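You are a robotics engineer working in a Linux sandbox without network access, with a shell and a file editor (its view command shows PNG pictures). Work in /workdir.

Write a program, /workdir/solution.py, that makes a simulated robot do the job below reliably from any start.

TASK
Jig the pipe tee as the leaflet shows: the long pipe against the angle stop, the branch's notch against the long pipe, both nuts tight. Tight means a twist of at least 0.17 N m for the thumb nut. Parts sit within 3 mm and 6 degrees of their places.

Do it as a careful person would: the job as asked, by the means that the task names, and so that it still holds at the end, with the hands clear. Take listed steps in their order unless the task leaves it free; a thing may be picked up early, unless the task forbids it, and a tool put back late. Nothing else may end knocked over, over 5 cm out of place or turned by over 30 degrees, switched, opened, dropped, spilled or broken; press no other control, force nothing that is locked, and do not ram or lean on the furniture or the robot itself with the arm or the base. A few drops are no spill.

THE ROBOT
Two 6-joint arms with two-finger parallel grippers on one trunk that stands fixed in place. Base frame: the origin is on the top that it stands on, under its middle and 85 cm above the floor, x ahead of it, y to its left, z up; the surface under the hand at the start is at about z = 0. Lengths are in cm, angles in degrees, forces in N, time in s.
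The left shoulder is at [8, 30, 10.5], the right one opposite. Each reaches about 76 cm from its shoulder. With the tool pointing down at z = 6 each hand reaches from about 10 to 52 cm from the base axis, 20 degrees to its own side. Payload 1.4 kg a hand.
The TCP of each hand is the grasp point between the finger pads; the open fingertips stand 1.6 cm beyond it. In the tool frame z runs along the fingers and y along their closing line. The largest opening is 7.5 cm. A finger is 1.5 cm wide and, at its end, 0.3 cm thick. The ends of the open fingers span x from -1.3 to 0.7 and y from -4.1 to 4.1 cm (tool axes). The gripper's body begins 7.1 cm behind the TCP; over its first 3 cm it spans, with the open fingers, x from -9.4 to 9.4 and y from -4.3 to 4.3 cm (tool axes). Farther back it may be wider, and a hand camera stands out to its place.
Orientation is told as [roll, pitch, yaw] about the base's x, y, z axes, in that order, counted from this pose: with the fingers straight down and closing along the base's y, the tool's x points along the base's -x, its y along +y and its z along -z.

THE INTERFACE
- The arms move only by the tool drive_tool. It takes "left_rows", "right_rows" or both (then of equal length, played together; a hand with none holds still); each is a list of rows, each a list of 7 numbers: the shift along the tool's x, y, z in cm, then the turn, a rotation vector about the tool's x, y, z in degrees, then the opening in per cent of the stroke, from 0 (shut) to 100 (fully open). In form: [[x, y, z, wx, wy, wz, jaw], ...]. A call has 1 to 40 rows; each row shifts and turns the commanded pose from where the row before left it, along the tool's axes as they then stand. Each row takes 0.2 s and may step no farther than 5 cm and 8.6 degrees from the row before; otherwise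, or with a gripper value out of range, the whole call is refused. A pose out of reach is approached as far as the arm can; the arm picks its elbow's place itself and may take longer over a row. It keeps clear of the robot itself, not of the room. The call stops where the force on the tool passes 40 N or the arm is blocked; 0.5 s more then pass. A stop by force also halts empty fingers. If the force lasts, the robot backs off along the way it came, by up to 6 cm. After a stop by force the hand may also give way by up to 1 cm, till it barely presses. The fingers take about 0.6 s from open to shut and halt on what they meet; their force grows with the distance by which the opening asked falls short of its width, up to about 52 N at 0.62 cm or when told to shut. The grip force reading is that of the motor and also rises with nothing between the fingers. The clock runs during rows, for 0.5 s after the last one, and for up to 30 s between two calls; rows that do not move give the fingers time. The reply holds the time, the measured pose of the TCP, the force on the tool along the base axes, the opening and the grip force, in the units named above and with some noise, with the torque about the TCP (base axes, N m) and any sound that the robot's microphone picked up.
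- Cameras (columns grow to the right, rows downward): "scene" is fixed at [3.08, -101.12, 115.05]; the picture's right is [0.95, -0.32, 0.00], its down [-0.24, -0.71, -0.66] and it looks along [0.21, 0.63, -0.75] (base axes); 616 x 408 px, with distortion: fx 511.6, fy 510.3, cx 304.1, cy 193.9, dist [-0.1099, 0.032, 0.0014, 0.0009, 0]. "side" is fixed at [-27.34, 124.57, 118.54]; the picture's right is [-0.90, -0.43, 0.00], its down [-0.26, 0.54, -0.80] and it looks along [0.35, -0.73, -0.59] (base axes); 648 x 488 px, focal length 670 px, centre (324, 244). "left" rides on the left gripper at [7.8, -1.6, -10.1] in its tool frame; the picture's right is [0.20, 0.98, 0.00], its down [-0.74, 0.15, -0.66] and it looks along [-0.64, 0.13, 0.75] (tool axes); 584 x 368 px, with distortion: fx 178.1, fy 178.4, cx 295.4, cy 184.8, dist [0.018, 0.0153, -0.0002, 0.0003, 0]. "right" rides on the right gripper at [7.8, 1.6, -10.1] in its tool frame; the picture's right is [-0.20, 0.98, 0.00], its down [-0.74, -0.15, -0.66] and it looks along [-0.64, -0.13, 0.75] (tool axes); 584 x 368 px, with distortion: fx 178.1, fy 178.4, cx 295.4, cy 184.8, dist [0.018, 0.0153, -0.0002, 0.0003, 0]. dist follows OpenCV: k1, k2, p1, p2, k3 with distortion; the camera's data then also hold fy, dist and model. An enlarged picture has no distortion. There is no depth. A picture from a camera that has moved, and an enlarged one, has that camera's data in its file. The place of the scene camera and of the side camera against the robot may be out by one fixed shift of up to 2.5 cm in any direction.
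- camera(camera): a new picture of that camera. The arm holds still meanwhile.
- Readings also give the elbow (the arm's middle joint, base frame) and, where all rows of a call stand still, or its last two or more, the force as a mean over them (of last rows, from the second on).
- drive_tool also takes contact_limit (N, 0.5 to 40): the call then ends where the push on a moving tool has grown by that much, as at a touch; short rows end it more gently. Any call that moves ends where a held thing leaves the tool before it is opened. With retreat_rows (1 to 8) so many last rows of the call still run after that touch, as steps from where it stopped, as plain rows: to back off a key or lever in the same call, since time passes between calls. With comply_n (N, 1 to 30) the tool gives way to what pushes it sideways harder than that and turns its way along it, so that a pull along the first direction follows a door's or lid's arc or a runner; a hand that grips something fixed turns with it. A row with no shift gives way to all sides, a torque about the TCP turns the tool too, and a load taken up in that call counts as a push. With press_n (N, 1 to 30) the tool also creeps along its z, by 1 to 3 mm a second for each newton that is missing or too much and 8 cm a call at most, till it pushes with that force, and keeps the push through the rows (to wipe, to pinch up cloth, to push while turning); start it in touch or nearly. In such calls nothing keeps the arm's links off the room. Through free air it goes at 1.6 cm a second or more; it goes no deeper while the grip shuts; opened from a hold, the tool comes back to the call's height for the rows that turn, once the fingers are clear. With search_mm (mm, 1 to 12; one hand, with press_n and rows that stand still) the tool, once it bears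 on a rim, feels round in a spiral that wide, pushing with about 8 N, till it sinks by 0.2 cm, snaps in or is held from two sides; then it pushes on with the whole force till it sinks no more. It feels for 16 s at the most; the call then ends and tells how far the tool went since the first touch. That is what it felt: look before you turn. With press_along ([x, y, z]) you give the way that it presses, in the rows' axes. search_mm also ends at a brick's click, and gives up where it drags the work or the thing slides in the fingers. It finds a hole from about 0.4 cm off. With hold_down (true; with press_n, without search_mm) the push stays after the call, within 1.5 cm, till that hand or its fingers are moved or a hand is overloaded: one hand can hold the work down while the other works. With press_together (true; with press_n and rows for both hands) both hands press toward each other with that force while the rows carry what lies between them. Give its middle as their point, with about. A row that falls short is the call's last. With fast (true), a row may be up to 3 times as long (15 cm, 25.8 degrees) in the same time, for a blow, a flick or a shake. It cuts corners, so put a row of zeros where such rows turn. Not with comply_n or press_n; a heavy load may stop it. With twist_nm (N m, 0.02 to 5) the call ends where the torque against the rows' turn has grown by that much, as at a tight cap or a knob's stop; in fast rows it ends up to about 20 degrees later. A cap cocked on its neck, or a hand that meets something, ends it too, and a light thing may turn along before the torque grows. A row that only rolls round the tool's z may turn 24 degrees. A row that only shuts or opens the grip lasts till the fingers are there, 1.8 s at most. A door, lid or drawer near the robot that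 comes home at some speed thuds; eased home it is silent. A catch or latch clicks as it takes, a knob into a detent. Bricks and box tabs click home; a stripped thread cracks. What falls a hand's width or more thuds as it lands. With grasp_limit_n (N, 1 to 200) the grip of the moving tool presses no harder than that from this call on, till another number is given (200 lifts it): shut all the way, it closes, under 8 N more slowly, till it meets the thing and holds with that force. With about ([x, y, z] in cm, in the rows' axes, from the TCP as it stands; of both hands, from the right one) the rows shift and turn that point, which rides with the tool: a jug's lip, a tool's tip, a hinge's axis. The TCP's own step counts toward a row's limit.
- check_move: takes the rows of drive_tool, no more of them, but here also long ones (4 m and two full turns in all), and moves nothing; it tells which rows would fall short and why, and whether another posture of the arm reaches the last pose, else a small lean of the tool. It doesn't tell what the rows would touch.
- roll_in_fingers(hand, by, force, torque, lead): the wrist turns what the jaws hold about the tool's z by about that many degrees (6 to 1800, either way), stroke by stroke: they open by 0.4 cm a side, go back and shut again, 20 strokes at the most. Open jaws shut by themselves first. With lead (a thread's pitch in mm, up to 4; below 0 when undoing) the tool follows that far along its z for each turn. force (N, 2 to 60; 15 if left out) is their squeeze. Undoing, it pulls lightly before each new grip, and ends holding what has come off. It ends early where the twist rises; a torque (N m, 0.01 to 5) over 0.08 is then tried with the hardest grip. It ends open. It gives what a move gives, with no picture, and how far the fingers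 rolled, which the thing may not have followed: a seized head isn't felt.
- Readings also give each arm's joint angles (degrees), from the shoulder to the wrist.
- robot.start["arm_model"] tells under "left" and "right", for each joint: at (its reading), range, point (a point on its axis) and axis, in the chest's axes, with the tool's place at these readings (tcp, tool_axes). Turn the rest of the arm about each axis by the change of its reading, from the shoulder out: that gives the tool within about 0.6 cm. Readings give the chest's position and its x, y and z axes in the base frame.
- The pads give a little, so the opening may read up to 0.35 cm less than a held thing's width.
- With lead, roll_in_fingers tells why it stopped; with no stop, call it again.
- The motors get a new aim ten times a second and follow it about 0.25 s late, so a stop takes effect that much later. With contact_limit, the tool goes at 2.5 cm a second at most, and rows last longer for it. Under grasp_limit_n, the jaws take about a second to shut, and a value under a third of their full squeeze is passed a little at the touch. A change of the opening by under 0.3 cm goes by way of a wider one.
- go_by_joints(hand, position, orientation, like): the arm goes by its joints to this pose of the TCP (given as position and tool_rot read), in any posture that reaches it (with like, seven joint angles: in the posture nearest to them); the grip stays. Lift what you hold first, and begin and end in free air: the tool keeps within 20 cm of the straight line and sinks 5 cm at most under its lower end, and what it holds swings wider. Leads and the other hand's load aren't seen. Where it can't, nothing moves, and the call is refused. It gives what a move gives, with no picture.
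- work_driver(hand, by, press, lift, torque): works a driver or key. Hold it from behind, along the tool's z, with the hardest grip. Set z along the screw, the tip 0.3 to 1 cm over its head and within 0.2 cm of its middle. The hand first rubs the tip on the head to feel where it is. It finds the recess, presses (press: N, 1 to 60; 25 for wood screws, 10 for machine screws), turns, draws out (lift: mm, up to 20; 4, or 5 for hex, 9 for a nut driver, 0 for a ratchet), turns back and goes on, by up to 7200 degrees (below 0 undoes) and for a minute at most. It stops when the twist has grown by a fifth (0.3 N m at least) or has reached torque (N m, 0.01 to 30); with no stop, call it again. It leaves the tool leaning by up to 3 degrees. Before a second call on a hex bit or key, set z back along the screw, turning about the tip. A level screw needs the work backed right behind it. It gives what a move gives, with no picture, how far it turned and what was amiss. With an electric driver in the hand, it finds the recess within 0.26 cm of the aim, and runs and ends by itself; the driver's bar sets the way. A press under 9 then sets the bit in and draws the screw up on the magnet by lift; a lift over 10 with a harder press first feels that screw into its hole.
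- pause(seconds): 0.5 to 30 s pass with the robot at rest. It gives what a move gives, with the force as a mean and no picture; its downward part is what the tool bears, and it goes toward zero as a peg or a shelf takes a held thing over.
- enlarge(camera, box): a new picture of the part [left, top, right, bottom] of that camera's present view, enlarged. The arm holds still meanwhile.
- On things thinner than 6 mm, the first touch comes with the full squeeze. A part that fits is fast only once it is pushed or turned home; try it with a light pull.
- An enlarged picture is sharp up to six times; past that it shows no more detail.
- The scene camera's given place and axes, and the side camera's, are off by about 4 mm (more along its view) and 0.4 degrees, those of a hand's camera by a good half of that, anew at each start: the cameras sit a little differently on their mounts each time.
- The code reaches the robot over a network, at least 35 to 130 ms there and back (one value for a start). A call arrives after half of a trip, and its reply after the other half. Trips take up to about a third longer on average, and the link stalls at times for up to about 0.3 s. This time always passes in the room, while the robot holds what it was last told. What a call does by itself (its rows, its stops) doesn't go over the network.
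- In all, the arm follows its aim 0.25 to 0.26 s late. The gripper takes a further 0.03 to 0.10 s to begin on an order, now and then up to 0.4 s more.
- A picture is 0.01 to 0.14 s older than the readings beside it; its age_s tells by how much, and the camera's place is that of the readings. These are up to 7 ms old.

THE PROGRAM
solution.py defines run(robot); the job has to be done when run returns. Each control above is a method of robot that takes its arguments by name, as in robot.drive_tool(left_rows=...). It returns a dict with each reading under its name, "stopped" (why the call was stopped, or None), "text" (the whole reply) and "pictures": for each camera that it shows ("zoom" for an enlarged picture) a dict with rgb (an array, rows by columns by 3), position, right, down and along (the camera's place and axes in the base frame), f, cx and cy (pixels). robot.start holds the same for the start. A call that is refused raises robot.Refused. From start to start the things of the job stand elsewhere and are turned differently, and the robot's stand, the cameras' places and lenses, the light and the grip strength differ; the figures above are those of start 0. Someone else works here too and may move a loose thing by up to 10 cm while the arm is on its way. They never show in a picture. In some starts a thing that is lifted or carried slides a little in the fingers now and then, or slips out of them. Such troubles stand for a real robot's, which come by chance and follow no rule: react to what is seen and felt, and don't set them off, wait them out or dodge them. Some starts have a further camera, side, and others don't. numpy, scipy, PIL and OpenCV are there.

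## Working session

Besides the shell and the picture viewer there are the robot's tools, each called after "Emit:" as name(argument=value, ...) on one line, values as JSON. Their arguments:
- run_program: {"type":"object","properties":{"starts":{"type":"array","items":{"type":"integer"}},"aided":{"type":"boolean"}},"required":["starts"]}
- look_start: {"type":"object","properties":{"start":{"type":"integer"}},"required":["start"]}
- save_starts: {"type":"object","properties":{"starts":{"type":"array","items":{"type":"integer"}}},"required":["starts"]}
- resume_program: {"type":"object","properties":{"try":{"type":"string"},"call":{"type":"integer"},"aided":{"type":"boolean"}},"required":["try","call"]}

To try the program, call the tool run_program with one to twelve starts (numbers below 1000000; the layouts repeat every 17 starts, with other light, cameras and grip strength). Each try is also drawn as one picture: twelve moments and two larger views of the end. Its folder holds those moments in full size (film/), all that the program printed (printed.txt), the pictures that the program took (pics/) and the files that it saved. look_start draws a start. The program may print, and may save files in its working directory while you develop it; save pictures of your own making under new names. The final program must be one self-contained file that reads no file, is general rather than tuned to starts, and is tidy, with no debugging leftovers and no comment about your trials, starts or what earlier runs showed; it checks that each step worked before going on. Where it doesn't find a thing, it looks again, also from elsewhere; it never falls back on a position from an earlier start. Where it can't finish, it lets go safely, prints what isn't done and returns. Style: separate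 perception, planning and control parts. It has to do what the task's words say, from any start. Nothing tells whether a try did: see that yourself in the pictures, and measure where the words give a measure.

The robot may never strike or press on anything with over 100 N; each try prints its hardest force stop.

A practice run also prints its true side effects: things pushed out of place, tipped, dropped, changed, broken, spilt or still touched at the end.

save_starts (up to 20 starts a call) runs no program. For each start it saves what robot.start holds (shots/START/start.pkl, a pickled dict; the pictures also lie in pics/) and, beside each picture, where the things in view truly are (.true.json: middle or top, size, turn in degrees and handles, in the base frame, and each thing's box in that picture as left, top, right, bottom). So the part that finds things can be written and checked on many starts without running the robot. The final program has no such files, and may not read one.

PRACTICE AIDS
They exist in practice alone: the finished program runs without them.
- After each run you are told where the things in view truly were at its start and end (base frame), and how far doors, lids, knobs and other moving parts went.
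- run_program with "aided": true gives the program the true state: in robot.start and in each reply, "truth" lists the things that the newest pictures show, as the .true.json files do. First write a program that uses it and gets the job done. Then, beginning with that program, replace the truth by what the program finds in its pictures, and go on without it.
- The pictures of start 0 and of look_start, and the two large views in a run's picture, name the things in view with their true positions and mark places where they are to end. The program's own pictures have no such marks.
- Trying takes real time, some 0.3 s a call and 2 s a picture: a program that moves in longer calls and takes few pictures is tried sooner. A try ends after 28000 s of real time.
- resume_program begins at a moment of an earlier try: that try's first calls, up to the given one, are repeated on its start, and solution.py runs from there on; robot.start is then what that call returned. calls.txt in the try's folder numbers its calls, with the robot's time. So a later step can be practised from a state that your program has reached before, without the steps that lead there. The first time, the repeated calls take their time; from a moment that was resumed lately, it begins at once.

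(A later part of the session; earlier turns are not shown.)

```bash
cd /workdir && cat src/d_vision.py && sed -n 1,260p src/f_search.py && cat dev/t5.py
```

```text
# ============================================================================
# Perception
# ============================================================================

COLOURS = {  # hue (degrees) and its tolerance, least saturation, least brightness
    "blue": (216, 24, 0.42, 0.10),
    "orange": (18, 12, 0.55, 0.16),
    "red": (358, 14, 0.48, 0.16),
    "yellow": (52, 15, 0.28, 0.22),
    "brass": (42, 17, 0.36, 0.10),
    "wood": (35, 18, 0.20, 0.20),
}
SWELLING = 0.02  # how much fatter or thinner than it is a thing may look


def colour_map(rgb, name):
    """How much each pixel looks like the named colour, from 0 to 1; for "bright", the brightness's logarithm."""
    hue, saturation, value = cv2.split(cv2.cvtColor(rgb, cv2.COLOR_RGB2HSV))
    if name == "bright":
        return np.log(value + 0.06)
    if name == "steel":
        return (1 - colour_map(rgb, "wood")) * ramp(value, 0.08, 0.2)
    middle, tolerance, least_saturation, least_value = COLOURS[name]
    off = np.abs((hue - middle + 180) % 360 - 180)
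    share = (ramp(off, tolerance + 3, tolerance - 3) * ramp(value, least_value * 0.6, least_value * 1.4)
             * ramp(saturation, least_saturation - 0.08, least_saturation + 0.08))
    if name == "blue":  # with a sheen on it, it turns pale
        share = np.maximum(share, 0.7 * ramp(off, 20, 14) * ramp(saturation, 0.16, 0.36) * ramp(value, 0.3, 0.45))
    if name == "orange":  # brightly lit, it turns paler and yellower
        share = np.maximum(share, ramp(value, 0.85, 0.95) * ramp(off, 18, 14) * ramp(saturation, 0.42, 0.5))
    if name == "yellow":
        share *= np.maximum(ramp(saturation, 0.46, 0.6), ramp(hue, 43, 48))
    if name == "brass":  # it is like wood, but stronger or yellower
        wood = (off < 15) & (saturation > 0.25) & (saturation < 0.48) & (value > 0.3) & (value < 0.95)
        if wood.mean() > 0.05:
            share *= np.maximum(ramp(saturation - np.median(saturation[wood]), 0.05, 0.11),
                                ramp(hue - np.median(hue[wood]), 3, 6))
    if name in ("yellow", "brass"):  # overexposed, these turn pale and greenish, and at last white
        pale = ramp(hue, 43, 48) * ramp(hue, 85, 75) * ramp(saturation, 0.02, 0.10)
        share = np.maximum(share, ramp(value, 0.88, 0.96) * np.maximum(pale, 0.45 * ramp(saturation, 0.08, 0.03)))
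    return share.astype(np.float32)


def told_pose(picture):
    return squared(frame(np.c_[picture["right"], picture["down"], picture["along"]], picture["position"]))


def camera_matrix(picture):
    return np.array([[picture["f"], 0, picture["cx"] - 0.5],
                     [0, picture.get("fy", picture["f"]), picture["cy"] - 0.5], [0, 0, 1]])


class View:
    """A picture without distortion, with its camera's pose and the solids that ride along with the camera."""

    def __init__(self, picture, pose=None, riders=()):
        matrix = camera_matrix(picture)
        self.focal, self.centre = np.diag(matrix)[:2], matrix[:2, 2]
        self.pose = told_pose(picture) if pose is None else pose
        self.riders = [solid.at(inverse(self.pose)) for solid in riders]
        rgb = np.ascontiguousarray(picture["rgb"], np.uint8)
        self.size = np.array(rgb.shape[1::-1])
        self.valid = np.pad(np.ones(self.size[::-1] - 6, np.uint8), 3)
        if np.any(picture.get("dist", 0)):
            maps = cv2.initUndistortRectifyMap(matrix, np.array(picture["dist"], float), None, matrix,
                                               rgb.shape[1::-1], cv2.CV_32FC1)
            rgb = cv2.remap(rgb, *maps, cv2.INTER_CUBIC, borderMode=cv2.BORDER_REPLICATE)
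            self.valid *= cv2.remap(self.valid, *maps, cv2.INTER_NEAREST)
        self.rgb = cv2.GaussianBlur(rgb.astype(np.float32) / 255, (0, 0), 0.7)
        self.latest = (None, None)  # the colour that was last asked for, and its map

    @property
    def eye(self):
        return self.pose[:3, 3]

    def placed(self, pose):
        """The same picture, taken to be from another pose."""
        other = copy.copy(self)
        other.pose = pose
        return other

    def project(self, points):
        local = apply(inverse(self.pose), points)
        depth = local[..., 2]
        return local[..., :2] / np.maximum(depth, 0.05)[..., None] * self.focal + self.centre, depth

    def local_rays(self, pixels):
        flat = (np.asarray(pixels, float) - self.centre) / self.focal
        return np.concatenate([flat, np.ones_like(flat[..., :1])], -1)

    def on_level(self, pixels, z):
        rays = self.local_rays(pixels) @ self.pose[:3, :3].T
        return self.eye + rays * ((z - self.eye[2]) / np.minimum(rays[..., 2:], -1e-3))

    @staticmethod
    def read(image, pixels):
        flat = np.clip(pixels, -1, 5000).astype(np.float32).reshape(-1, pixels.shape[-2], 2)
        values = cv2.remap(image, flat[..., 0], flat[..., 1], cv2.INTER_LINEAR, borderMode=cv2.BORDER_REPLICATE)
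        return values.reshape(pixels.shape[:-1] + image.shape[2:])

    def in_sight(self, points, hiders=()):
        pixels, depth = self.project(points)
        seen = (depth > 2) & (self.read(self.valid, pixels) > 0.99)
        local = apply(inverse(self.pose), points)
        for solids, eye, ends in ((self.riders, np.zeros(3), local), (hiders, self.eye, points)):
            for solid in solids:
                seen[seen] = ~solid.blocks(eye, ends[seen], 0.08)
        return seen

    def colour(self, name):
        if self.latest[0] != name:
            self.latest = (name, colour_map(self.rgb, name))
        return self.latest[1]

    def free(self):
        """Where the picture shows the room rather than the hand."""
        small = self.size // 4
        pixels = (lattice(range(small[0]), range(small[1]), [0])[:, :2] + 0.5) * self.size / small - 0.5
        ends, hidden = 40 * self.local_rays(pixels), np.zeros(len(pixels), bool)
        for solid in self.riders:
            hidden |= solid.blocks(np.zeros(3), ends, 0.2)
        shown = (~hidden).reshape(small).T.astype(np.float32)
        return self.valid * (cv2.resize(shown, self.rgb.shape[1::-1]) > 0.9)

    def sample(self, colour, points):
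        """The colour's map at an array of world points, and whether the picture shows each."""
        pixels, depth = self.project(points)
        return self.read(self.colour(colour), pixels), self.read(self.free, pixels) * (depth > 2)


class Fit:
    """The outcome of an edge fit: the pose, its information matrix, the share of the edges in sight that were found,
    and the number of edge points in sight."""

    def __init__(self, pose, information=np.zeros((6, 6)), support=0.0, count=0):
        self.pose, self.information, self.support, self.count = pose, information, support, count


def edge_evidence(view, shape, pose, colour, reach, pivot, hiders):
    """For each visible edge point: how a twist about the pivot and a swelling of the outline move it across the edge
    (pixels), where there are edges in the picture within reach (cm), and how likely each is."""
    eye = apply(inverse(pose), view.eye)
    points, tangents, outward = shape.samples(eye)
    keep = view.in_sight(apply(pose, points), hiders)
    for screen in shape.screens:
        keep[keep] = ~screen.blocks(eye, points[keep])
    keep &= norm(np.cross(tangents, unit(points - eye))) > 0.15
    points, tangents, outward = points[keep], tangents[keep], outward[keep]
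    if len(points) < 4:
        return None
    across = unit(np.cross(tangents, points - eye))
    outside = np.sign(np.sum(outward * across, 1))
    if shape.painted:
        covered = [np.any([solid.blocks(eye, eye + 3 * (points + side * 0.09 * across - eye), 0.0)
                           for solid in shape.painted], 0) for side in (-1, 1)]
        outside = covered[0].astype(float) - covered[1]

    world = apply(pose, points)
    pixels, depth = view.project(world)
    along = unit(view.project(apply(pose, points + 0.01 * tangents))[0] - pixels)
    normal = np.c_[-along[:, 1], along[:, 0]]
    normal *= np.sign(np.sum((view.project(apply(pose, points + 0.01 * across))[0] - pixels) * normal, 1))[:, None]
    scale = view.focal[0] / depth
    pull = np.c_[normal * view.focal, -np.sum(normal * (pixels - view.centre), 1)] / depth[:, None]
    pull = pull @ view.pose[:3, :3].T
    jacobian = np.c_[pull, np.cross(world - pivot, pull), outside * scale]

    half = int(np.clip(np.ceil(reach * np.percentile(scale, 80)), 3, 45)) + 2
    steps = np.arange(-half, half + 1)
    spread = np.clip(0.05 * scale, 0.7, 2.0)[:, None] * along
    lines = pixels[:, None] + steps[:, None] * normal[:, None]
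    lines = np.stack([lines - spread[:, None], lines, lines + spread[:, None]])
    profile = view.read(view.rgb, lines).mean(0)
    change = np.gradient(profile, axis=1)
    slope = norm(change)
    if colour == "bright":
        slope *= change.sum(2) * outside[:, None] <= 0
    contrast = slope / (norm(profile) * 0.025 + 0.012)
    likely = contrast ** 2 / (contrast ** 2 + 1.5)
    tint = np.pad(view.read(view.colour(colour), lines).mean(0), ((0, 0), (2, 2)), "edge")
    drop = (tint[:, :-4] - tint[:, 4:]) * outside[:, None]
    plain = 0.75 if colour == "steel" else 0.12  # steel mirrors what is around it, so its colour tells little
    likely *= np.where(outside[:, None] != 0, plain + (1 - plain) * ramp(drop, 0.0, 0.5), 0.6)
    before, here, after = slope[:, :-2], slope[:, 1:-1], slope[:, 2:]
    peak = (here > before) & (here >= after) & np.all((lines[1] > 0) & (lines[1] < view.size - 1), -1)[:, 1:-1]
    offsets = steps[1:-1] + 0.5 * (before - after) / np.minimum(before - 2 * here + after, -1e-9) * peak
    likely = likely[:, 1:-1] * peak * (np.abs(steps[1:-1]) <= np.maximum(reach * scale, 3)[:, None] + 1)
    best = np.argsort(-likely, 1)[:, :5]
    expected = np.where(outside != 0, 1.0, 0.6)
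    return jacobian, np.take_along_axis(offsets, best, 1), np.take_along_axis(likely, best, 1), scale, expected


def prior_information(sigmas, axes=np.eye(4)):
    """Information matrix of a twist, from standard deviations in cm and degrees along a pose's axes."""
    axes = np.kron(np.eye(2), axes[:3, :3])
    return axes @ np.diag((np.array(sigmas, float) * [1, 1, 1, DEG, DEG, DEG]) ** -2.0) @ axes.T


def fit_shape(views, shape, pose, colour, prior, reaches=(0.8, 0.3, 0.12), pivot=None, hiders=()):
    """Fit a shape's pose to the edges in the views. The prior holds for a twist about the pivot.

    Glare and chamfers make outlines look fatter or thinner, so each view has a swelling of its own."""
    pose = squared(pose)
    to_pivot = inverse(pose) @ frame(position=pose[:3, 3] if pivot is None else pivot)
    start, result = pose @ to_pivot, Fit(pose)
    for reach in reaches:
        handle = pose @ to_pivot
        found = [edge_evidence(view, shape, pose, colour, reach, handle[:3, 3], hiders) for view in views]
        found = [item for item in found if item]
        if not found:
            return Fit(pose)
        jacobian, offsets, likely, scale, expected = (np.concatenate(column) for column in zip(*found))
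        jacobian = np.c_[jacobian[:, :6], linalg.block_diag(*(item[0][:, 6:] for item in found))]
        stiffness = linalg.block_diag(prior, np.eye(len(found)) / SWELLING ** 2)
        pull = np.r_[prior @ difference(start, handle), np.zeros(len(found))]
        noise = np.hypot(0.6, 0.02 * scale)
        change = np.zeros(len(pull))
        for width in np.geomspace(reach * 0.6, reach * 0.2, 8):
            sigma = np.maximum(width * scale, noise * 1.2)
            miss = offsets - (jacobian @ change)[:, None]
            share = likely * np.exp(-0.5 * (miss / sigma[:, None]) ** 2)
            share /= share.sum(1, keepdims=True) + 0.15
            weight = share.sum(1) / np.maximum(sigma * 0.6, noise) ** 2 / 4
            aim = np.sum(share * offsets, 1) / np.maximum(share.sum(1), 1e-9)
            total = jacobian.T @ (jacobian * weight[:, None]) + stiffness
            change = np.linalg.solve(total, jacobian.T @ (weight * aim) + pull)
            change[6:] = np.clip(change[6:], -2 * SWELLING, 2 * SWELLING)
        pose = nudge(handle, change[:6]) @ inverse(to_pivot)
        miss = (offsets - (jacobian @ change)[:, None]) / (noise * 1.6)[:, None]
        support = np.max(likely * np.exp(-0.5 * miss ** 2), 1).sum() / expected.sum()
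        result = Fit(pose, np.linalg.inv(np.linalg.inv(total)[:6, :6]) - prior, support, len(scale))
    return result


class Map:
    """A level grid on which pictures are laid out as seen from above."""

    def __init__(self, low, high, z, cell):
        xs, ys = (np.arange(a, b, cell) for a, b in zip(low[:2], high[:2]))
        self.cell, self.points = cell, np.stack(np.meshgrid(xs, ys, [z], indexing="ij"), -1)[:, :, 0]

    def kernel(self, reach):
        """The offsets (x, y, 0) of the cells around a cell."""
        steps = self.cell * np.arange(-int(reach / self.cell), int(reach / self.cell) + 1)
        return np.stack(np.meshgrid(steps, steps, [0], indexing="ij"), -1)[:, :, 0]

    def best(self, scores):
        index = np.unravel_index(np.argmax(scores), scores.shape)
        return scores[index], self.points[index]


def correlate(image, kernel):
    return cv2.filter2D(image.astype(np.float32), -1, kernel.astype(np.float32), borderType=cv2.BORDER_CONSTANT)


def guess_plate(view, low, high, yaws):
    """The best match (score, pose) for the plate's pattern of dark holes, with its middle within the bounds."""
    chart = Map(np.subtract(low, 20), np.add(high, 20), PLATE_HEIGHT, 0.3)
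    bright, seen = view.sample("bright", chart.points)
    around = cv2.morphologyEx(bright, cv2.MORPH_CLOSE, cv2.getStructuringElement(cv2.MORPH_ELLIPSE, (9, 9)))
    spots = ramp(cv2.blur(around - bright, (3, 3)), 0.2, 0.7) * ramp(around, -1.7, -1.2) * seen
    spots = cv2.GaussianBlur(cv2.dilate(spots, np.ones((2, 2))), (0, 0), 1.0) - cv2.blur(spots, (17, 17))
    grid = lattice(PITCH * (np.arange(6) - 2.5), PITCH * (np.arange(8) - 3.5), [0])
    weights = np.where(np.all(np.abs(grid) < (10, 15, 1), 1), 1.0, -0.5)
    within = np.all((chart.points[..., :2] >= low[:2]) & (chart.points[..., :2] <= high[:2]), -1)
    best = (-np.inf, None)
    for yaw in yaws:
        kernel = np.zeros((151, 151))
        kernel[tuple(np.round(apply(spin(Z, yaw), grid)[:, :2] / chart.cell + 75).astype(int).T)] = weights
        score, point = chart.best(correlate(spots, kernel) * within)
        if score > best[0]:
            best = (score, moved(spin(Z, yaw), point))
    return best


def plate_guesses(view, tool, leans, low, high, yaws):
    """Poses at which the plate may appear to a hand's camera that leans by so many degrees, the likeliest first."""
    guesses = []
    for lean in lattice(leans, leans, [0]):
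        error = swung(np.eye(4), tool[:3, 3], rot(lean * DEG))
        score, pose = guess_plate(view.placed(error @ view.pose), low, high, yaws)
        guesses.append((score, inverse(error) @ pose))
    return [pose for score, pose in sorted(guesses, key=lambda guess: -guess[0])]


def fit_plate(view, plate, tool, hiders=(), reaches=(0.5, 0.2, 0.1)):
    """Where the plate appears to a hand's camera, close to a pose."""
    prior = prior_information((0.8, 0.8, 0.8, 3, 3, 3))
    return fit_shape([view], PLATE, plate, "bright", prior, reaches, tool[:3, 3], hiders)


def search_plate(view, plate, tool, hiders=(), lean=7.5, turn=6):
    """Where the plate appears if it may be a good way off and turned, and the camera may lean, by so many degrees."""
    yaws = np.arctan2(plate[1, 0], plate[0, 0]) / DEG + np.arange(-turn, turn + 1, 3)
    starts = plate_guesses(view, tool, np.arange(-lean, lean + 1, 3), plate[:2, 3] - 7, plate[:2, 3] + 7, yaws)[:5]
    best = Fit(plate)
    for _ in range(4):
        fits = [fit_plate(view, start, tool, hiders, (1.2, 0.8, 0.5, 0.25, 0.1)) for start in starts]
        rival = max(fits, key=lambda fit: fit.support)
        if rival.support < best.support + 0.02:
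            break
        best = rival
        starts = [best.pose @ shift(*PITCH * way) for way in (X, -X, Y, -Y)]  # the holes also match one pitch off
    return best


def find_plate(view, tool):
    """Roughly the plate's pose, but for a half turn, if it is anywhere in the view of a hand's camera."""
    ahead = view.on_level(view.centre * [1, 0.6], PLATE_HEIGHT)[:2]
    guess = plate_guesses(view, tool, (-4, 0, 4), ahead - 30, ahead + 30, np.arange(0, 180, 4))[0]
    fit = search_plate(view, levelled(guess, PLATE_HEIGHT), tool)
    note("found", fit.support, fit.count, fit.pose[:3, 3], fit.pose[:3, 0])
    return levelled(fit.pose, PLATE_HEIGHT) if fit.support > 0.55 and fit.count > 300 else None


def orient_plate(views, plate):
    """The plate's pose or that half a turn from it, whichever has the studs where the views show them."""
    prior = prior_information((0.05, 0.05, 0.05, 0.2, 0.2, 0.2))
    supports = [fit_shape(views, PLATE_MARKS, pose, "bright", prior, (0.2,)).support for pose in plate @ HALF_TURNS]
    note("orient", supports)
    return plate @ HALF_TURNS[np.argmax(supports)]


def find_boards(views, low, high):
    """The poses of the wooden boards that the views show within the bounds."""
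    chart = Map(low, high, 1.8, 0.5)
    total, wood = 1e-3, 0.0
    for view in views:
        share, seen = view.sample("wood", chart.points)
        weight = seen / norm(chart.points - view.eye) ** 2 * 400
        total, wood = total + weight, wood + weight * (share + 0.4 * view.sample("steel", chart.points)[0] - 0.5)
    wood /= np.maximum(total, 0.2)
    boards, offsets = [], chart.kernel(18)
    while len(boards) < 3:
        guesses = []
        for yaw in range(0, 180, 4):
            inside = np.all(np.abs(apply(spin(Z, -yaw), offsets)) < (10, 13, 1), -1)
            score, point = chart.best(correlate(wood, inside / inside.sum()))
            guesses.append((score, moved(spin(Z, yaw), point)))
        score, pose = max(guesses, key=lambda guess: guess[0])
        if score < 0.08:
            break
        rim = apply(pose, BOARD.points)
        close = sorted(views, key=lambda view: -view.in_sight(rim).sum() / norm(view.eye - pose[:3, 3]))
        prior = prior_information((2.5, 2.5, 0.3, 0.01, 0.01, 8))
        fits = [fit_shape(close[:6], BOARD, pose @ spin(Z, yaw), "wood", prior, (3.0, 2.0, 1.2, 0.6, 0.3))
                for yaw in (0, -10, 10, 90)]
        note("board", score, [round(fit.support, 2) for fit in fits])
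        boards.append(max(fits, key=lambda fit: fit.support).pose)
        wood[np.all(np.abs(apply(inverse(boards[-1]), chart.points)) < (12, 15, 5), -1)] = -0.5
    return boards


class Hull:
    """For each colour and each cell of a block of space, how well the views agree that the cell has that colour."""

    CELL, HEIGHT, PAD = 0.5, 11.0, 30

    def __init__(self, views, low, high, colours, slabs):
        axes = [np.arange(a, b, self.CELL) for a, b in zip((*low[:2], 0.25), (*high[:2], self.HEIGHT))]
        grid = np.stack(np.meshgrid(*axes, indexing="ij"), -1).astype(np.float32)
        self.origin, self.bounds = grid[0, 0, 0], (low, high)
        total = np.zeros(grid.shape[:3], np.float32)
        sums = {colour: total.copy() for colour in colours}
        low_down = grid[:, :, :int(PLATE_HEIGHT / self.CELL)]
        for view in views:
            pixels, depth = view.project(grid.reshape(len(grid), -1, 3))
            weight = (view.read(view.free, pixels) * (depth > 2)).reshape(total.shape).astype(np.float32)
            weight *= np.maximum(view.eye[2] - grid[..., 2], 0) * 400 / norm(grid - view.eye) ** 3
            shown = weight[:, :, :low_down.shape[2]]
            for slab in slabs:
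                near = (shown > 0) & np.all((low_down > slab.low - 5) & (low_down < slab.high + [5, 5, 0]), -1)
                shown[near] *= ~slab.blocks(view.eye, low_down[near], -0.2)
            total += weight
            for colour in colours:
                sums[colour] += weight * view.read(view.colour(colour), pixels).reshape(total.shape)
        self.shares = {colour: (sums[colour] / (total + 0.15)) ** 2 for colour in colours}

    def guesses(self, kind, scene):
        """Poses at which a part of this kind fills its colour's cells, with their scores, the best first."""
        share = self.shares[kind.colour]
        stands_out = ndimage.gaussian_filter(share, 1.0) - ndimage.gaussian_filter(share, 4.0)
        cells = np.argwhere(stands_out > max(0.03, np.partition(stands_out.ravel(), -5000)[-5000]))
        if not len(cells):
            return np.zeros(0), np.zeros((0, 4, 4))
        padded = np.pad(share, self.PAD)
        strides = np.array(padded.strides) // padded.itemsize
        anchor, points, weights = kind.shape.probes
        scores, poses = [], []
        for turn in kind.attitudes:
            offsets = np.round(apply(turn, points - anchor) / self.CELL).astype(int) @ strides
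            score = padded.ravel()[((cells + self.PAD) @ strides)[:, None] + offsets] @ weights
            tried = moved(turn, self.origin + cells * self.CELL - apply(turn, anchor))
            lowest = tried[:, 2, 3] + apply(turn, kind.shape.corners)[:, 2].min()
            score *= (lowest > -0.5) * (1 - 0.6 * ramp(lowest, 3.5, 7))
            best = np.argsort(-score)[:200]
            scores.append(score[best])
            poses.append(tried[best])
        scores, poses = np.concatenate(scores), np.concatenate(poses)
        if kind.is_pipe:  # the plate is of steel too
            scores *= np.where(scene.over_plate(poses[:, :3, 3]), 0.6, 1)
        order = np.argsort(-scores)[:12000]
        return scores[order], poses[order]

    def tumbled(self, kind, pose):
        """Poses in any attitude near a pose at which a part fills its colour's cells, the best first."""
        random, (_, points, weights) = np.random.default_rng(0), kind.shape.probes
        poses = np.r_[[pose] * 6, swung(pose, apply(pose, kind.middle), Rotation.random(24, random).as_matrix())]
        for spread in np.geomspace(1.0, 0.15, 12):
            offsets, turns = random.normal(0, spread, (2, len(poses) * 40, 3))
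            turns = Rotation.from_rotvec(turns / norm(points - kind.middle).max()).as_matrix()
            changes = frame(turns, kind.middle + 0.6 * offsets - turns @ kind.middle).reshape(len(poses), -1, 4, 4)
            changes[:, 0] = np.eye(4)
            tried = poses[:, None] @ changes
            cells = np.moveaxis((apply(tried, points) - self.origin) / self.CELL, -1, 0)
            scores = ndimage.map_coordinates(self.shares[kind.colour], cells, order=1) @ weights
            poses = tried[np.arange(len(poses)), scores.argmax(1)]
        return poses[np.argsort(-scores.max(1))]


def straight_edges(view):
    """The rays through both ends of the longest straight edges in a view."""
    lines = cv2.createLineSegmentDetector().detect(np.uint8(255 * np.sqrt(np.clip(view.rgb.max(2), 0, 1))))[0]
    ends = np.zeros((0, 2, 2)) if lines is None else lines.reshape(-1, 2, 2)
    ends = ends[[view.read(view.free, pair.mean(0)[None, None]).item() > 0.5 for pair in ends]]
    return unit(view.local_rays(ends[np.argsort(-norm(ends[:, 0] - ends[:, 1]))[:60]]) @ view.pose[:3, :3].T)


def grazing(points, axes, eyes, rays):
    """For each axis and each straight edge: whether the edge is the outline of a pipe on that axis, and the stretch
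    of the axis that it spans."""
    offsets, axes = (eyes - points[:, None])[:, :, None], axes[:, None, None]
    across, slant = unit(np.cross(rays, axes)), np.sum(rays * axes, -1)
    aside = np.sum(offsets * across, -1)
    along = np.sum(offsets * (axes - slant[..., None] * rays), -1) / np.maximum(1 - slant ** 2, 1e-6)
    return (np.abs(np.abs(aside.sum(-1)) / 2 - PIPE_RADIUS) < 0.2) & (np.ptp(aside, axis=-1) < 0.15), np.sort(along)


def streakiness(views, poses, length):
    """How much the views look like a pipe at each pose: shaded across its axis, and even along it."""
    axes = poses[:, None, :3, 2]
    spine = poses[:, None, :3, 3] + np.arange(1 - length / 2, length / 2 - 1.5, 0.4)[:, None] * axes
    total, count = 0.0, 0.0
    for view in views:
        across = unit(np.cross(axes, spine - view.eye))
        bright, seen = view.sample("bright", spine + np.linspace(-1.2, 1.2, 5)[:, None, None, None] * across)
        seen = seen.min(0)
        even = ramp(np.abs(np.gradient(bright, axis=2)).max(0), 0.12, 0.04)
        shaded = ramp(np.ptp(bright, axis=0), 0.03, 0.2) * ramp(bright.max(0), -1.7, -1.2)
        total, count = total + np.sum(seen * even * shaded, 1), count + seen.sum(1)
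    return total / np.maximum(count, 0.5 * len(views) * spine.shape[1])


def outline_axes(eyes, rays):
    """A point and the direction of each axis that two straight edges fix if they are taken for a pipe's outlines."""
    normals = unit(np.cross(rays[:, 0], rays[:, 1]))
    normals, pairs = np.r_[normals, -normals], np.transpose(np.triu_indices(2 * len(rays), 1))
    pairs = pairs[norm(np.cross(*normals[pairs.T])) > 0.08]
    edges = pairs[:, [0, 1, 0]] % len(rays)
    planes = np.concatenate([normals[pairs], np.cross(normals[edges[:, :1]], rays[edges[:, :1]].sum(2))], 1)
    levels = np.sum(planes * eyes[edges], -1) + [PIPE_RADIUS, PIPE_RADIUS, 0]
    return (np.linalg.pinv(planes) @ levels[..., None])[..., 0], unit(np.cross(*normals[pairs.T]))


def pipe_guesses(views, kind, low, high):
    """Poses within the bounds at which a pipe's outlines lie on straight edges in the views, with their scores, the
    best first. That finds it also on the plate, which is of the same steel."""
    edges = [straight_edges(view) for view in views]
    rays, eyes = np.concatenate(edges), np.repeat([view.eye for view in views], [len(found) for found in edges], 0)
    points, axes = outline_axes(eyes, rays)
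    within = np.all((points > np.r_[low[:2], 1]) & (points < np.r_[high[:2], Hull.HEIGHT]), 1)
    points, axes, length = points[within], axes[within], np.ptp(kind.shape.corners[:, 2])
    marks = np.arange(-length - 3, length + 3, 0.5)
    beyond = np.abs(marks[:, None] - marks) - length / 2
    window = ((beyond < 0) - 1.5 * (np.abs(beyond - 1.8) < 1.5)) * (np.abs(marks) < length / 2)
    scores = np.zeros((len(points), len(marks)))
    for rows in np.array_split(np.arange(len(points)), len(points) // 500 + 1):
        touching, spans = grazing(points[rows], axes[rows], eyes, rays)
        covered = (spans[touching][:, :1] < marks) & (marks < spans[touching][:, 1:])
        np.add.at(scores, rows[np.nonzero(touching)[0]], covered @ window / (4 * len(views) * length))
    peaks = scores * (scores == ndimage.maximum_filter1d(scores, 5))
    line, mark = np.unravel_index(np.argsort(-peaks, None)[:6000], scores.shape)
    axes, sides = axes[line], unit(np.cross(Z + 1e-3 * X, axes[line]))
    poses = frame(np.stack([np.cross(sides, axes), sides, axes], -1), points[line] + marks[mark, None] * axes)
    scores = np.minimum(scores[line, mark], 0.6) * streakiness(views, poses, length)
    return np.sort(scores)[::-1], poses[np.argsort(-scores)]


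def colour_fill(view, kind, pose, hiders):
    """How much of a part's picture has the part's colour."""
    core = apply(pose, kind.shape.core)
    core = core[view.in_sight(core, hiders)]
from lib import *
import re,glob
for d in sorted(sum([glob.glob('/workdir/runs/'+p) for p in sys.argv[1:]],[])):
    o=pickle.load(open(d+'/out.pkl','rb'));plate=o['plate'];txt=open(d+'/log.txt').read()
    y0={0:-9,1:6,2:1,3:-9,4:-9,5:21,6:-4,7:11,8:-9,9:1,10:31,11:-9,12:-9,13:1,14:6,15:-9,16:41}[int(d.split('start')[-1])%17]
    lows=[(int(a),float(b)) for a,b in re.findall(r'\[(\d+) \d+s \d+r\] lowered (\S+)',txt)]
    print(d.split('/')[-1])
    for n in o['notes']:
        if n[0]=='part' and n[4]=='locking pin':
            loc=inverse(plate)@n[2]
            if abs(loc[1,3]-12.5)<0.6 and 1.5<loc[2,3]<4.5 and min(abs(loc[0,3]-7.5),abs(loc[0,3]-2.5))<0.6:
                v=view_of(d,n[1],o['calls']);seat=plate@STEPS[0].seat
                hid=[s.at(n[2]) for s in PIN.shape.solids]
                if loc[0,3]<5: hid+=[s.at(plate@STEPS[1].seat) for s in PIN.shape.solids]
                res=[]
                for pr in ((0.3,0.3,0.03,0.2,0.2,4),(0.3,0.3,0.1,0.3,0.3,4)):
                    f=fit_shape([v],STOP.shape,seat,'orange',prior_information(pr),(0.6,0.35,0.2,0.1),hiders=hid)
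                    p=inverse(plate)@f.pose
                    res.append('sup %.2f n %d holes %s %s z %.2f'%(f.support,f.count,apply(p,np.array([2.5,0,0]))[:2]-[7.5,12.5],apply(p,np.array([-2.5,0,0]))[:2]-[2.5,12.5],p[2,3]))
                c=n[1]['call'];tr=[(t['centre'][0],round(t['centre'][1]-y0,1),t['yaw']) for t in o['calls'][c-1][2].get('truth',[]) if t['name']=='angle stop']
                print('  ',c,'pin',1 if loc[0,3]>5 else 2,*res,tr,'low %.2f'%next((h for a,h in lows if a>c),9))
```

```bash
cd /workdir && sed -n 296,335p src/c_parts.py && sed -n 260,423p src/f_search.py
```

```text
    def miss(self, plate, pose):
        """How far a pose is off the seat: the shift of its middle, and its turn about the part's axes in degrees."""
        seat = plate @ self.seat
        twin = self.kind.nearest(pose, seat)
        offset = apply(twin, self.kind.middle) - apply(seat, self.kind.middle)
        return offset, difference(inverse(seat) @ twin, np.eye(4))[3:] / DEG

    def fits(self, plate, pose):
        """Whether a pose is the seat, as nearly as the cameras can tell. The branch may have yet to be straightened."""
        offset, turn = self.miss(plate, pose)
        if self.kind is NUT:  # it may have been run down already
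            offset[2] -= np.clip(offset[2], CLAMP_HEIGHT - THREAD_HEIGHT, 0)
        aside, above = (0.3, 0.4) if self.kind.is_pipe else (0.25, 0.3)
        roll = np.inf if self.kind.is_round else 12 if self.kind is BRANCH else 5
        short = -offset @ plate[:3, :3] @ unit(self.slide)
        return (norm(offset[:2]) < aside and abs(offset[2]) < above and short < 0.2
                and norm(turn[:2]) < 5 and abs(turn[2]) < roll)


STEPS = (
    Step("the angle stop", STOP, shift(5, 12.5), 0.0),
    Step("the first locking pin", PIN, shift(7.5, 12.5, 1.2 - SHANK_LENGTH), SHANK_LENGTH),
    Step("the second locking pin", PIN, shift(2.5, 12.5, 1.2 - SHANK_LENGTH), SHANK_LENGTH),
    Step("the vee block at the stop", VEE, shift(5, 7.5), PEG_LENGTH),
    Step("the vee block behind the studs", VEE, shift(5, -12.5), PEG_LENGTH),
    Step("the branch's vee block", VEE, shift(-2.5, 0) @ spin(Z, 90), PEG_LENGTH),
    Step("the long pipe", LONG_PIPE, shift(5, 10 - LONG_LENGTH / 2, PIPE_HEIGHT) @ spin(X, -90), 5.2, 1.3 * Y),
    Step("the branch", BRANCH, shift(5 - TONGUE_GAP - BRANCH_LENGTH / 2, 0, PIPE_HEIGHT) @ spin(Y, 90), 0.5, 1.5 * X),
    Step("the bridge clamp", CLAMP, shift(5, -7.5, CLAMP_HEIGHT), STUD_HEIGHT + 2.12 - CLAMP_HEIGHT),
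    *(Step(f"the {name} thumb nut", NUT, shift(*stud, THREAD_HEIGHT), STUD_HEIGHT - THREAD_HEIGHT)
      for name, stud in zip(("first", "second"), STUDS)),
)


class Part:
    def __init__(self, kind, pose):
        self.kind, self.pose = kind, pose
        self.step = None  # the step that it has been seated for

    @property
    core = core[view.in_sight(core, hiders)]
    return view.sample(kind.colour, core)[0].mean() if len(core) else 0.0


def best_views(views, kind, pose, hiders, count=4):
    """The views that show a part best."""
    core = apply(pose, kind.shape.core[:40])
    merits = [view.in_sight(core, hiders).mean() ** 2 * (view.eye - core[0])[2] / norm(view.eye - core[0]) ** 2
              for view in views]
    return [views[i] for i in np.argsort(merits)[::-1][:count] if merits[i] > 0.15 * max(merits)]


def examine(views, kind, pose, hiders, tilt=4.0):
    """Fit a part near a guessed pose, whose tilt may be off by so many degrees, to several views; gives how convincing
    that is, and the pose."""
    if not views:
        return 0.0, pose
    pivot = apply(pose, kind.middle)
    prior = prior_information((0.6, 0.6, 0.4, tilt, tilt, 8)) + kind.stiffness(pose)
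    pose = fit_shape(views, kind.shape, pose, kind.colour, prior, (0.9, 0.6, 0.4), pivot, hiders).pose
    prior = prior_information((0.15, 0.15, 0.15, 1, 1, 1))
    fits = [fit_shape([view], kind.shape, pose, kind.colour, prior, (0.35, 0.15), pivot, hiders) for view in views]
    merits = [fit.support * (0.5 + 0.5 * colour_fill(view, kind, fit.pose, hiders)) for fit, view in zip(fits, views)]
    counts = np.array([fit.count for fit in fits])
    return counts @ merits / max(counts.sum(), 0.6 * len(kind.shape.points)), pose


def vacant(kind, poses, scene):
    """Whether a part could be at these poses, as far as errors explain, without reaching into other things."""
    corners = apply(poses, np.concatenate([solid.corners for solid in kind.shape.painted]))
    middles, bottoms, core = apply(poses, kind.middle), corners[..., 2].min(-1), apply(poses, kind.shape.core[:30])
    flat = np.max([poses[..., 2, :3] @ rest[2, :3] for rest in kind.rests], 0) > 0.99
    sunk = [(slab.distance(middles * [1, 1, 0] + 0.5 * Z) < -0.45) & (bottoms < slab.high[2] - 0.7) & flat
            for slab in scene.slabs()]
    taken = [solid for part in scene.parts for solid in part.solids()]
    return (bottoms > -0.8) & ~np.any(sunk, 0) & ~overlap(core, scene.slabs(), -0.4) & ~overlap(core, taken, 0.4)


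def best_fit(views, kind, groups, scene, tilt=4.0):
    """Fit a part from the first few distinct poses of each group; gives the highest merit and its pose."""
    hiders = nearby(scene.slabs() + scene.uprights(), apply(groups[0][0], kind.middle), 16)
    views, tried = best_views(views, kind, groups[0][0], hiders), []
    for rivals in groups:
        for _ in range(3):
            if len(rivals):
                merit, pose = examine(views, kind, rivals[0], hiders, tilt)
                tried.append((merit * vacant(kind, pose, scene), pose))
                rivals = rivals[np.minimum(kind.unlike(rivals, rivals[0]), kind.unlike(rivals, pose)) > 1.3]
    return max(tried, key=lambda item: item[0])


def best_of(views, hull, kind, poses, scene, may_lean):
    """The merit and the pose of the best fit from guesses at one place, trying each way that the part can lie."""
    if kind.is_pipe and may_lean:
        return best_fit(views, kind, [poses @ turn for turn in kind.lookalikes[::3]], scene)
    groups = [poses[poses[:, 2, :3] @ rest[2, :3] > 0.999] for rest in kind.rests]
    merit, pose = best_fit(views, kind, [group for group in groups if len(group)] or [poses], scene)
    if may_lean and merit < 0.6:
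        leaning = hull.tumbled(kind, poses[0])
        rival, other = best_fit(views, kind, [np.r_[[pose], leaning[::2]], leaning[1::2]], scene, 12.0)
        note("leaning", kind, "%.2f %.2f" % (merit, rival), other[2, :3])
        if rival > merit + 0.05:
            return rival - 0.03, other
    return merit, pose


def find_parts(views, hull, kind, count, scene, fallen):
    """Up to so many parts of a kind that the scene does not hold yet, and (merit, place) for each doubtful one.
    Parts that have fallen may lean on something."""
    scores, poses = pipe_guesses(views, kind, *hull.bounds) if fallen and kind.is_pipe else hull.guesses(kind, scene)
    middles, left, found, doubtful, scene = apply(poses, kind.middle), scores > 0.06, [], [], copy.copy(scene)
    for _ in range(count + 3):
        left[left] = vacant(kind, poses[left], scene)
        if not left.any() or sum(merit > 0.6 for merit, _ in found) >= count:
            break
        first = np.argmax(left)
        near = norm(middles - middles[first]) < 2.5
        good = poses[left & near & (scores > 0.7 * scores[first])]
        merit, pose = best_of(views, hull, kind, good, scene, fallen and (kind.is_pipe or scores[first] > 0.2))
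        note("guess", kind, "%.2f %.2f" % (scores[first], merit), apply(pose, kind.middle), pose[2, :3])
        if merit > kind.convincing + 0.15:
            found.append((merit, Part(kind, pose)))
            scene.parts = scene.parts + [found[-1][1]]
        elif merit + scores[first] / 2 > kind.convincing + 0.15:
            doubtful.append((merit + scores[first] / 2, middles[first]))
        left &= ~near
    return [part for _, part in sorted(found, key=lambda item: -item[0])[:count]], doubtful


def follow(view, kind, pose, starts, priors, pivot, hiders):
    """Fit a part to one view: close to where it is believed to be, under the first prior, or, if that explains the
    picture clearly better, freely from there or from the other starts. Gives how convincing that is, and the pose."""
    close, wide = (0.35, 0.2, 0.1), (0.9, 0.55, 0.3, 0.15, 0.1)
    best = first = None
    for start, prior, reaches in [(pose, priors[0], close)] + [(start, priors[1], wide) for start in [pose] + starts]:
        prior = prior + kind.stiffness(start, False)
        fit = fit_shape([view], kind.shape, start, kind.colour, prior, reaches, pivot, hiders)
        first = first or fit
        merit = fit.support * (0.5 + 0.5 * colour_fill(view, kind, fit.pose, hiders))
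        merit *= min(fit.count / max(0.9 * first.count, 25), 1)
        if best is None or merit > best[0] + 0.06:
            best = (merit, fit.pose, fit)
        if best[0] > 0.6 and reaches is wide or best[0] > 0.45 and kind.is_pipe:
            break
    note("part", "%.2f%s" % (best[0], "" if best[2] is first else " free"), kind, view, pose, best[2])
    return best[:2]


LYING = prior_information((0.5, 0.5, 0.2, 0.5, 0.5, 8))
SEATED = prior_information((0.05, 0.05, 0.05, 0.4, 0.4, 0.4))


def follow_loose(view, scene, part, prior=LYING):
    """How convincingly a view shows a part that lies near its last place, and its pose."""
    hiders = nearby(scene.slabs() + scene.uprights(part), part.middle, 16)
    pose = part.kind.laid_flat(part.pose)
    starts = [moved(pose, offset) for offset in ring(1.2, 0, count=4)]
    return follow(view, part.kind, pose, starts, (prior, LYING), part.middle, hiders)


def follow_held(view, scene, part, tool, hold):
    """How convincingly a view shows a part in the fingers, where it may have slid, and its pose."""
    slides = [spin(Y, angle) for angle in (-28, -14, 14, 28)] + [shift(x=-1), shift(x=1), shift(z=0.8)]
    priors = (prior_information((0.04, 0.05, 0.04, 0.3, 0.25, 0.3), tool),
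              prior_information((0.3, 0.08, 0.3, 0.5, 5, 0.5), tool))
    hiders = nearby(scene.slabs() + scene.uprights(part), tool[:3, 3], 16)
    return follow(view, part.kind, tool @ hold, [tool @ slide @ hold for slide in slides], priors, tool[:3, 3], hiders)


def triangulate(views, scene, part):
    """The pose of a part at rest from several views, which tell its distance better than one."""
    kind, hiders = part.kind, nearby(scene.slabs() + scene.uprights(part), part.middle, 16)
    pose = kind.laid_flat(part.pose)
    prior = LYING + kind.stiffness(pose, False)
    fit = fit_shape(views, kind.shape, pose, kind.colour, prior, (0.3, 0.2, 0.1), part.middle, hiders)
    note("part", "joint", kind, views[-1], pose, fit)
    return fit.pose if fit.support > 0.4 else pose


def best_roll(views, pose, hiders):
    """The branch's pose at the roll that explains the views of its notch best. The wall's two edges lie so close
    together that a fit may take one for the other, so every roll is tried."""
    poses, prior = pose @ spin(Z, np.arange(-20, 21)), prior_information((0.2, 0.2, 0.2, 0.7, 0.7, 0.01), pose)
    supports = [[fit_shape([view], BRANCH.shape, rolled, BRANCH.colour, prior, (0.4, 0.2, 0.1), hiders=hiders).support
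                 for view in views] for rolled in poses]
    return poses[np.argmax(ndimage.gaussian_filter1d(np.sum(supports, 1), 1.0))]


def study_pipe(views, scene, part):
    """How convincingly views of its ends show a pipe, and its pose, trying a notch at either end and at every roll."""
    kind, hiders = part.kind, nearby(scene.slabs() + scene.uprights(part), part.middle, 22)
    pose = scene.settled(part)
    prior = prior_information((0.6, 0.6, 0.15, 0.7, 0.7, 4))
    prior += prior_information((99, 99, 99, 999, 999, 0.01), pose)
    free = np.kron([[0, 0], [0, 1]], np.outer(pose[:3, 2], pose[:3, 2]))
    prior = (np.eye(6) - free) @ prior @ (np.eye(6) - free) + free / (15 * DEG) ** 2 + kind.stiffness(pose)
    starts = [pose @ shift(z=along) @ turn for turn in kind.lookalikes for along in (-1.2, -0.6, 0, 0.6, 1.2)]
    fits = [fit_shape(views, kind.shape, start, kind.colour, prior, (0.7, 0.4, 0.2, 0.1), hiders=hiders)
            for start in starts]
    best = max(fits, key=lambda fit: fit.support)
    if kind is BRANCH:
        best.pose = best_roll(views, best.pose, hiders)
    note("study", kind, views, part.pose, best, fits)
    return best.support, best.pose
```

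```bash
cd /workdir && cat dev/ins.py; python dev/ins.py '030*' | head -70; cat dev/hooks.py
```

```text
import glob,re,sys
for d in sorted(sum([glob.glob('/workdir/runs/'+p) for p in sys.argv[1:]],[])):
    try: L=open(d+'/log.txt').read().split('\n')
    except OSError: continue
    step='';seq=[];out=[];n=0
    def flush():
        global seq,n
        if seq:
            n+=1
            if len([s for s in seq if s[0]!='g'])>1 or seq[0][0]=='g' and len(seq)>2: out.append(step+': '+' '.join(seq))
        seq=[]
    for l in L:
        m=re.match(r'\[(\d+) (\d+)s \d+r\] (\w+) (.*)',l)
        if not m: continue
        if m[3]=='step': flush();step=m[4].replace('setting the ','')+'@'+m[2]
        elif m[3]=='lowered': seq.append('%.2f'%float(m[4]))
        elif m[3]=='gauge': seq.append('g'+m[4].replace(' ','').replace('0.','.'))
        elif m[3]=='trouble': seq.append('T') if seq else None
    flush()
    print(d.split('/')[-1],n,*['\n    '+o for o in out])
030_start102 11
030_start103 11 
    first thumb nut@614: g[.02-.06-.06] 0.59 0.62 0.05 
    second thumb nut@861: g[.11-.09-.11] 0.57 0.66 -0.10
030_start104 13 
    second locking pin@209: 1.32 T
030_start105 12 
    vee block behind the studs@301: 0.79 g[.45-.04-.41] 1.31 1.51 1.42 1.45 1.32 1.50 1.41 1.49 1.44 1.50 1.38 T
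030_start107 5 
    second locking pin@253: 2.34 g[-.05.08-.26] 2.66 2.68 2.62 1.75 2.68 2.69 2.29 2.12 2.62 2.76 2.31 T 
    second locking pin@402: 2.44 g[-.04.08-.16] 1.32 2.56 1.32 2.55 2.42 2.51 1.62 2.54 2.26 2.42 1.71 T 
    second locking pin@547: 3.33 g[.08-.13.73] 2.59 1.79 2.61 2.58 1.81 1.81 2.60 2.59 2.61 1.81 2.60 T
030_start108 11 
    bridge clamp@803: 3.09 g[.42-.06-.32] 0.05 
    first thumb nut@853: g[.12-.2-.09] 0.68 0.63 0.07
030_start110 11 
    second thumb nut@908: g[.03-.15.44] 0.57 0.52 0.04
030_start112 11 
    first locking pin@184: 2.31 g[.04.34-.29] -0.01 
    branch@436: -0.17 T
030_start114 11 
    second locking pin@220: 2.47 g[-..05-.13] 0.13
030_start115 11 
    first thumb nut@570: g[.14-.12-.1] 0.56 0.53 0.02
030_start118 11
"""development wrapper: logs calls, saves views"""
import json,os,sys,time,pickle,traceback,importlib.util,glob
import numpy as np, cv2
cv2.setNumThreads(1)
np.set_printoptions(precision=2,suppress=True,linewidth=170)
class Stop(Exception): pass
def load():
    import types
    src=''.join(open(f).read() for f in sorted(glob.glob('/workdir/src/[a-z]_*.py')))
    m=types.ModuleType('_all');m.__file__='_src.py';m.note=lambda *a:None;open('_src.py','w').write(src);sys.modules['_all']=m;exec(compile(src,'_src.py','exec'),m.__dict__);return m
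def pack(v):
    return dict(rgb=cv2.imencode('.png',v.raw)[1],focal=v.focal,centre=v.centre,pose=v.pose,riders=[s.corners for s in v.riders],valid=np.packbits(v.valid>.5),size=v.size)
def install(S,robot):
    L=dict(notes=[],calls=[],f=open('log.txt','w'),t0=time.time(),n=0)
    def log(*a): print(f"[{L['n']} {L.get('t',0):.0f}s {time.time()-L['t0']:.0f}r]",*a,file=L['f'],flush=True)
    L['log']=log
    L['y0']={0:-9,1:6,2:1,3:-9,4:-9,5:21,6:-4,7:11,8:-9,9:1,10:31,11:-9,12:-9,13:1,14:6,15:-9,16:41}[int(os.getcwd().split('start')[-1])%17] if 'start' in os.getcwd() else None
    call0=S.Link.call
    def call(self,control,**k):
        r=call0(self,control,**k);L['n']+=1;L['t']=self.readings['time_s']
        if 'time_s' in r: L['lastmove']=L['n']
        if r.get('stopped') and 'as much as was asked' not in r['stopped']: log('   stopped:',control,r['stopped'][:230])
        if r.get('truth'): L['truth']=r['truth']
        if control=='drive_tool' and not r.get('stopped') and ('out of reach' in r['text'] or 'sound' in r['text']): log('   text:',[l[:160] for l in r['text'].split('\n') if 'out of reach' in l or 'sound' in l])
        L['calls'].append((control,k,{a:b for a,b in r.items() if a!='pictures'}))
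        return r
    S.Link.call=call
    init0=S.View.__init__
    def init(self,picture,*a,**k):
        init0(self,picture,*a,**k);self.call=L['n']
    S.View.__init__=init
    def note(what,*a):
        if what=='plate':
            arm,view,fit=a;plate=L['job'].scene.plate;t=arm.tool;d=S.difference(plate@S.inverse(fit.pose)@t,t)
            log('plate',arm.hand,'sup %.2f n %d'%(fit.support,fit.count),d[:3],d[3:]/S.DEG)
            L['notes'].append(('plate',meta(view),fit.pose,fit.support))
        elif what=='part':
            label,kind,view,pose,fit=a;d=S.difference(fit.pose,pose)
            log(label,kind,'sup %.2f n %d'%(fit.support,fit.count),fit.pose[:3,3],'d',d[:3],d[3:]/S.DEG)
            truth_line(kind,fit.pose)
            L['notes'].append(('part',meta(view),fit.pose,fit.support,kind.name,label,pose))
        elif what=='study':
            kind,views,pose,fit,fits=a
            log('study',kind,'sup %.2f n %d'%(fit.support,fit.count),fit.pose[:3,3],'axis',fit.pose[:3,2],'x',fit.pose[:3,0],np.array(sorted([f.support for f in fits])[::-3][:6]))
            truth_line(kind,fit.pose);L['notes'].append(('study',meta(views[0]),[meta(v) for v in views],kind.name,pose,fit.pose,L['job'].scene.plate))
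        elif what=='trouble':
            log(what,*a);L['troubles']=L.get('troubles',0)+1
            if L['troubles']>json.load(open('/workdir/dev/cfg.json')).get('troubles',3): raise RuntimeError('too many troubles')
        elif what=='done':
            L['troubles']=0;save_state(S,L['job'],L,'stock' if a[0]=='finding the parts' else a[0])
            if a[0]==L.get('until'): raise Stop()
        elif what=='detect':
            views,low,high,kinds=a;sc=L['job'].scene
            L['notes'].append(('detect',dict(call=-views[-1].call),[meta(v) for v in views],low,high,[k.name for k in kinds],sc.plate,sc.boards,[(p.kind.name,p.pose) for p in sc.parts]))
            for k in kinds:
                tr=[t for t in L.get('truth',[]) if t['name'].endswith(k.name)]
                if tr and len(kinds)<4: log('   truly',k,[(S.apply(sc.plate@S.shift(-32.5,-L['y0'],-3),np.array(t['centre'])).round(1).tolist(),t['yaw'],t['tilt']) for t in tr])
        elif what=='fixed': L['notes'].append(('fixed',meta(a[1])))
        else: log(what,*a)
    def truth_line(kind,pose):
        tr=[t for t in L.get('truth',[]) if t['name'].endswith(kind.name)];y0=L.get('y0')
        if tr and y0 is not None:
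            m=S.apply(S.shift(32.5,y0,3)@S.inverse(L['job'].scene.plate)@pose,kind.middle);t=min(tr,key=lambda t:S.norm(m-t['centre']))
            L['f'].write('        err %s true %s yaw %s tilt %s\n'%(m-t['centre'],np.array(t['centre'])-[32.5,y0,3],t['yaw'],t['tilt']))
    def meta(v): return dict(call=v.call,pose=v.pose,riders=[s.corners for s in v.riders])
    L['meta']=meta
    S.note=note
    return L

def save_state(S,job,L,tag):
    class P(pickle.Pickler):
        def persistent_id(s,o):
            if isinstance(o,(S.Kind,S.Step)): return o.name
    d=dict(start={k:v for k,v in L['start'].items() if k!='truth'},scene=job.scene,arms=[{k:v for k,v in a.__dict__.items() if k not in('link','partner','view')} for a in job.arms],
           extra={k:v for k,v in job.__dict__.items() if k not in('link','arms','scene')})
    P(open(f"state_{job.link.readings['time_s']:.2f}.pkl",'wb')).dump(d);L['log']('STATE',tag,'resume at',L.get('lastmove'))
def load_state(S,robot,path=None):
    class U(pickle.Unpickler):
        def persistent_load(s,n): return [o for o in S.KINDS+S.STEPS if o.name==n][0]
    f=path or sorted(glob.glob(f"/workdir/runs/*_start{os.getcwd().split('start')[-1]}/state_{robot.start['time_s']:.2f}.pkl"))[-1]
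    d=U(open(f,'rb')).load()
    class R: start=d['start']
    job=S.Job(R);job.link.robot=robot;job.link.readings.update(robot.start);job.scene=d['scene'];job.__dict__.update(d['extra'])
    for a,x in zip(job.arms,d['arms']): a.__dict__.update(x)
    return job,d['start']
```

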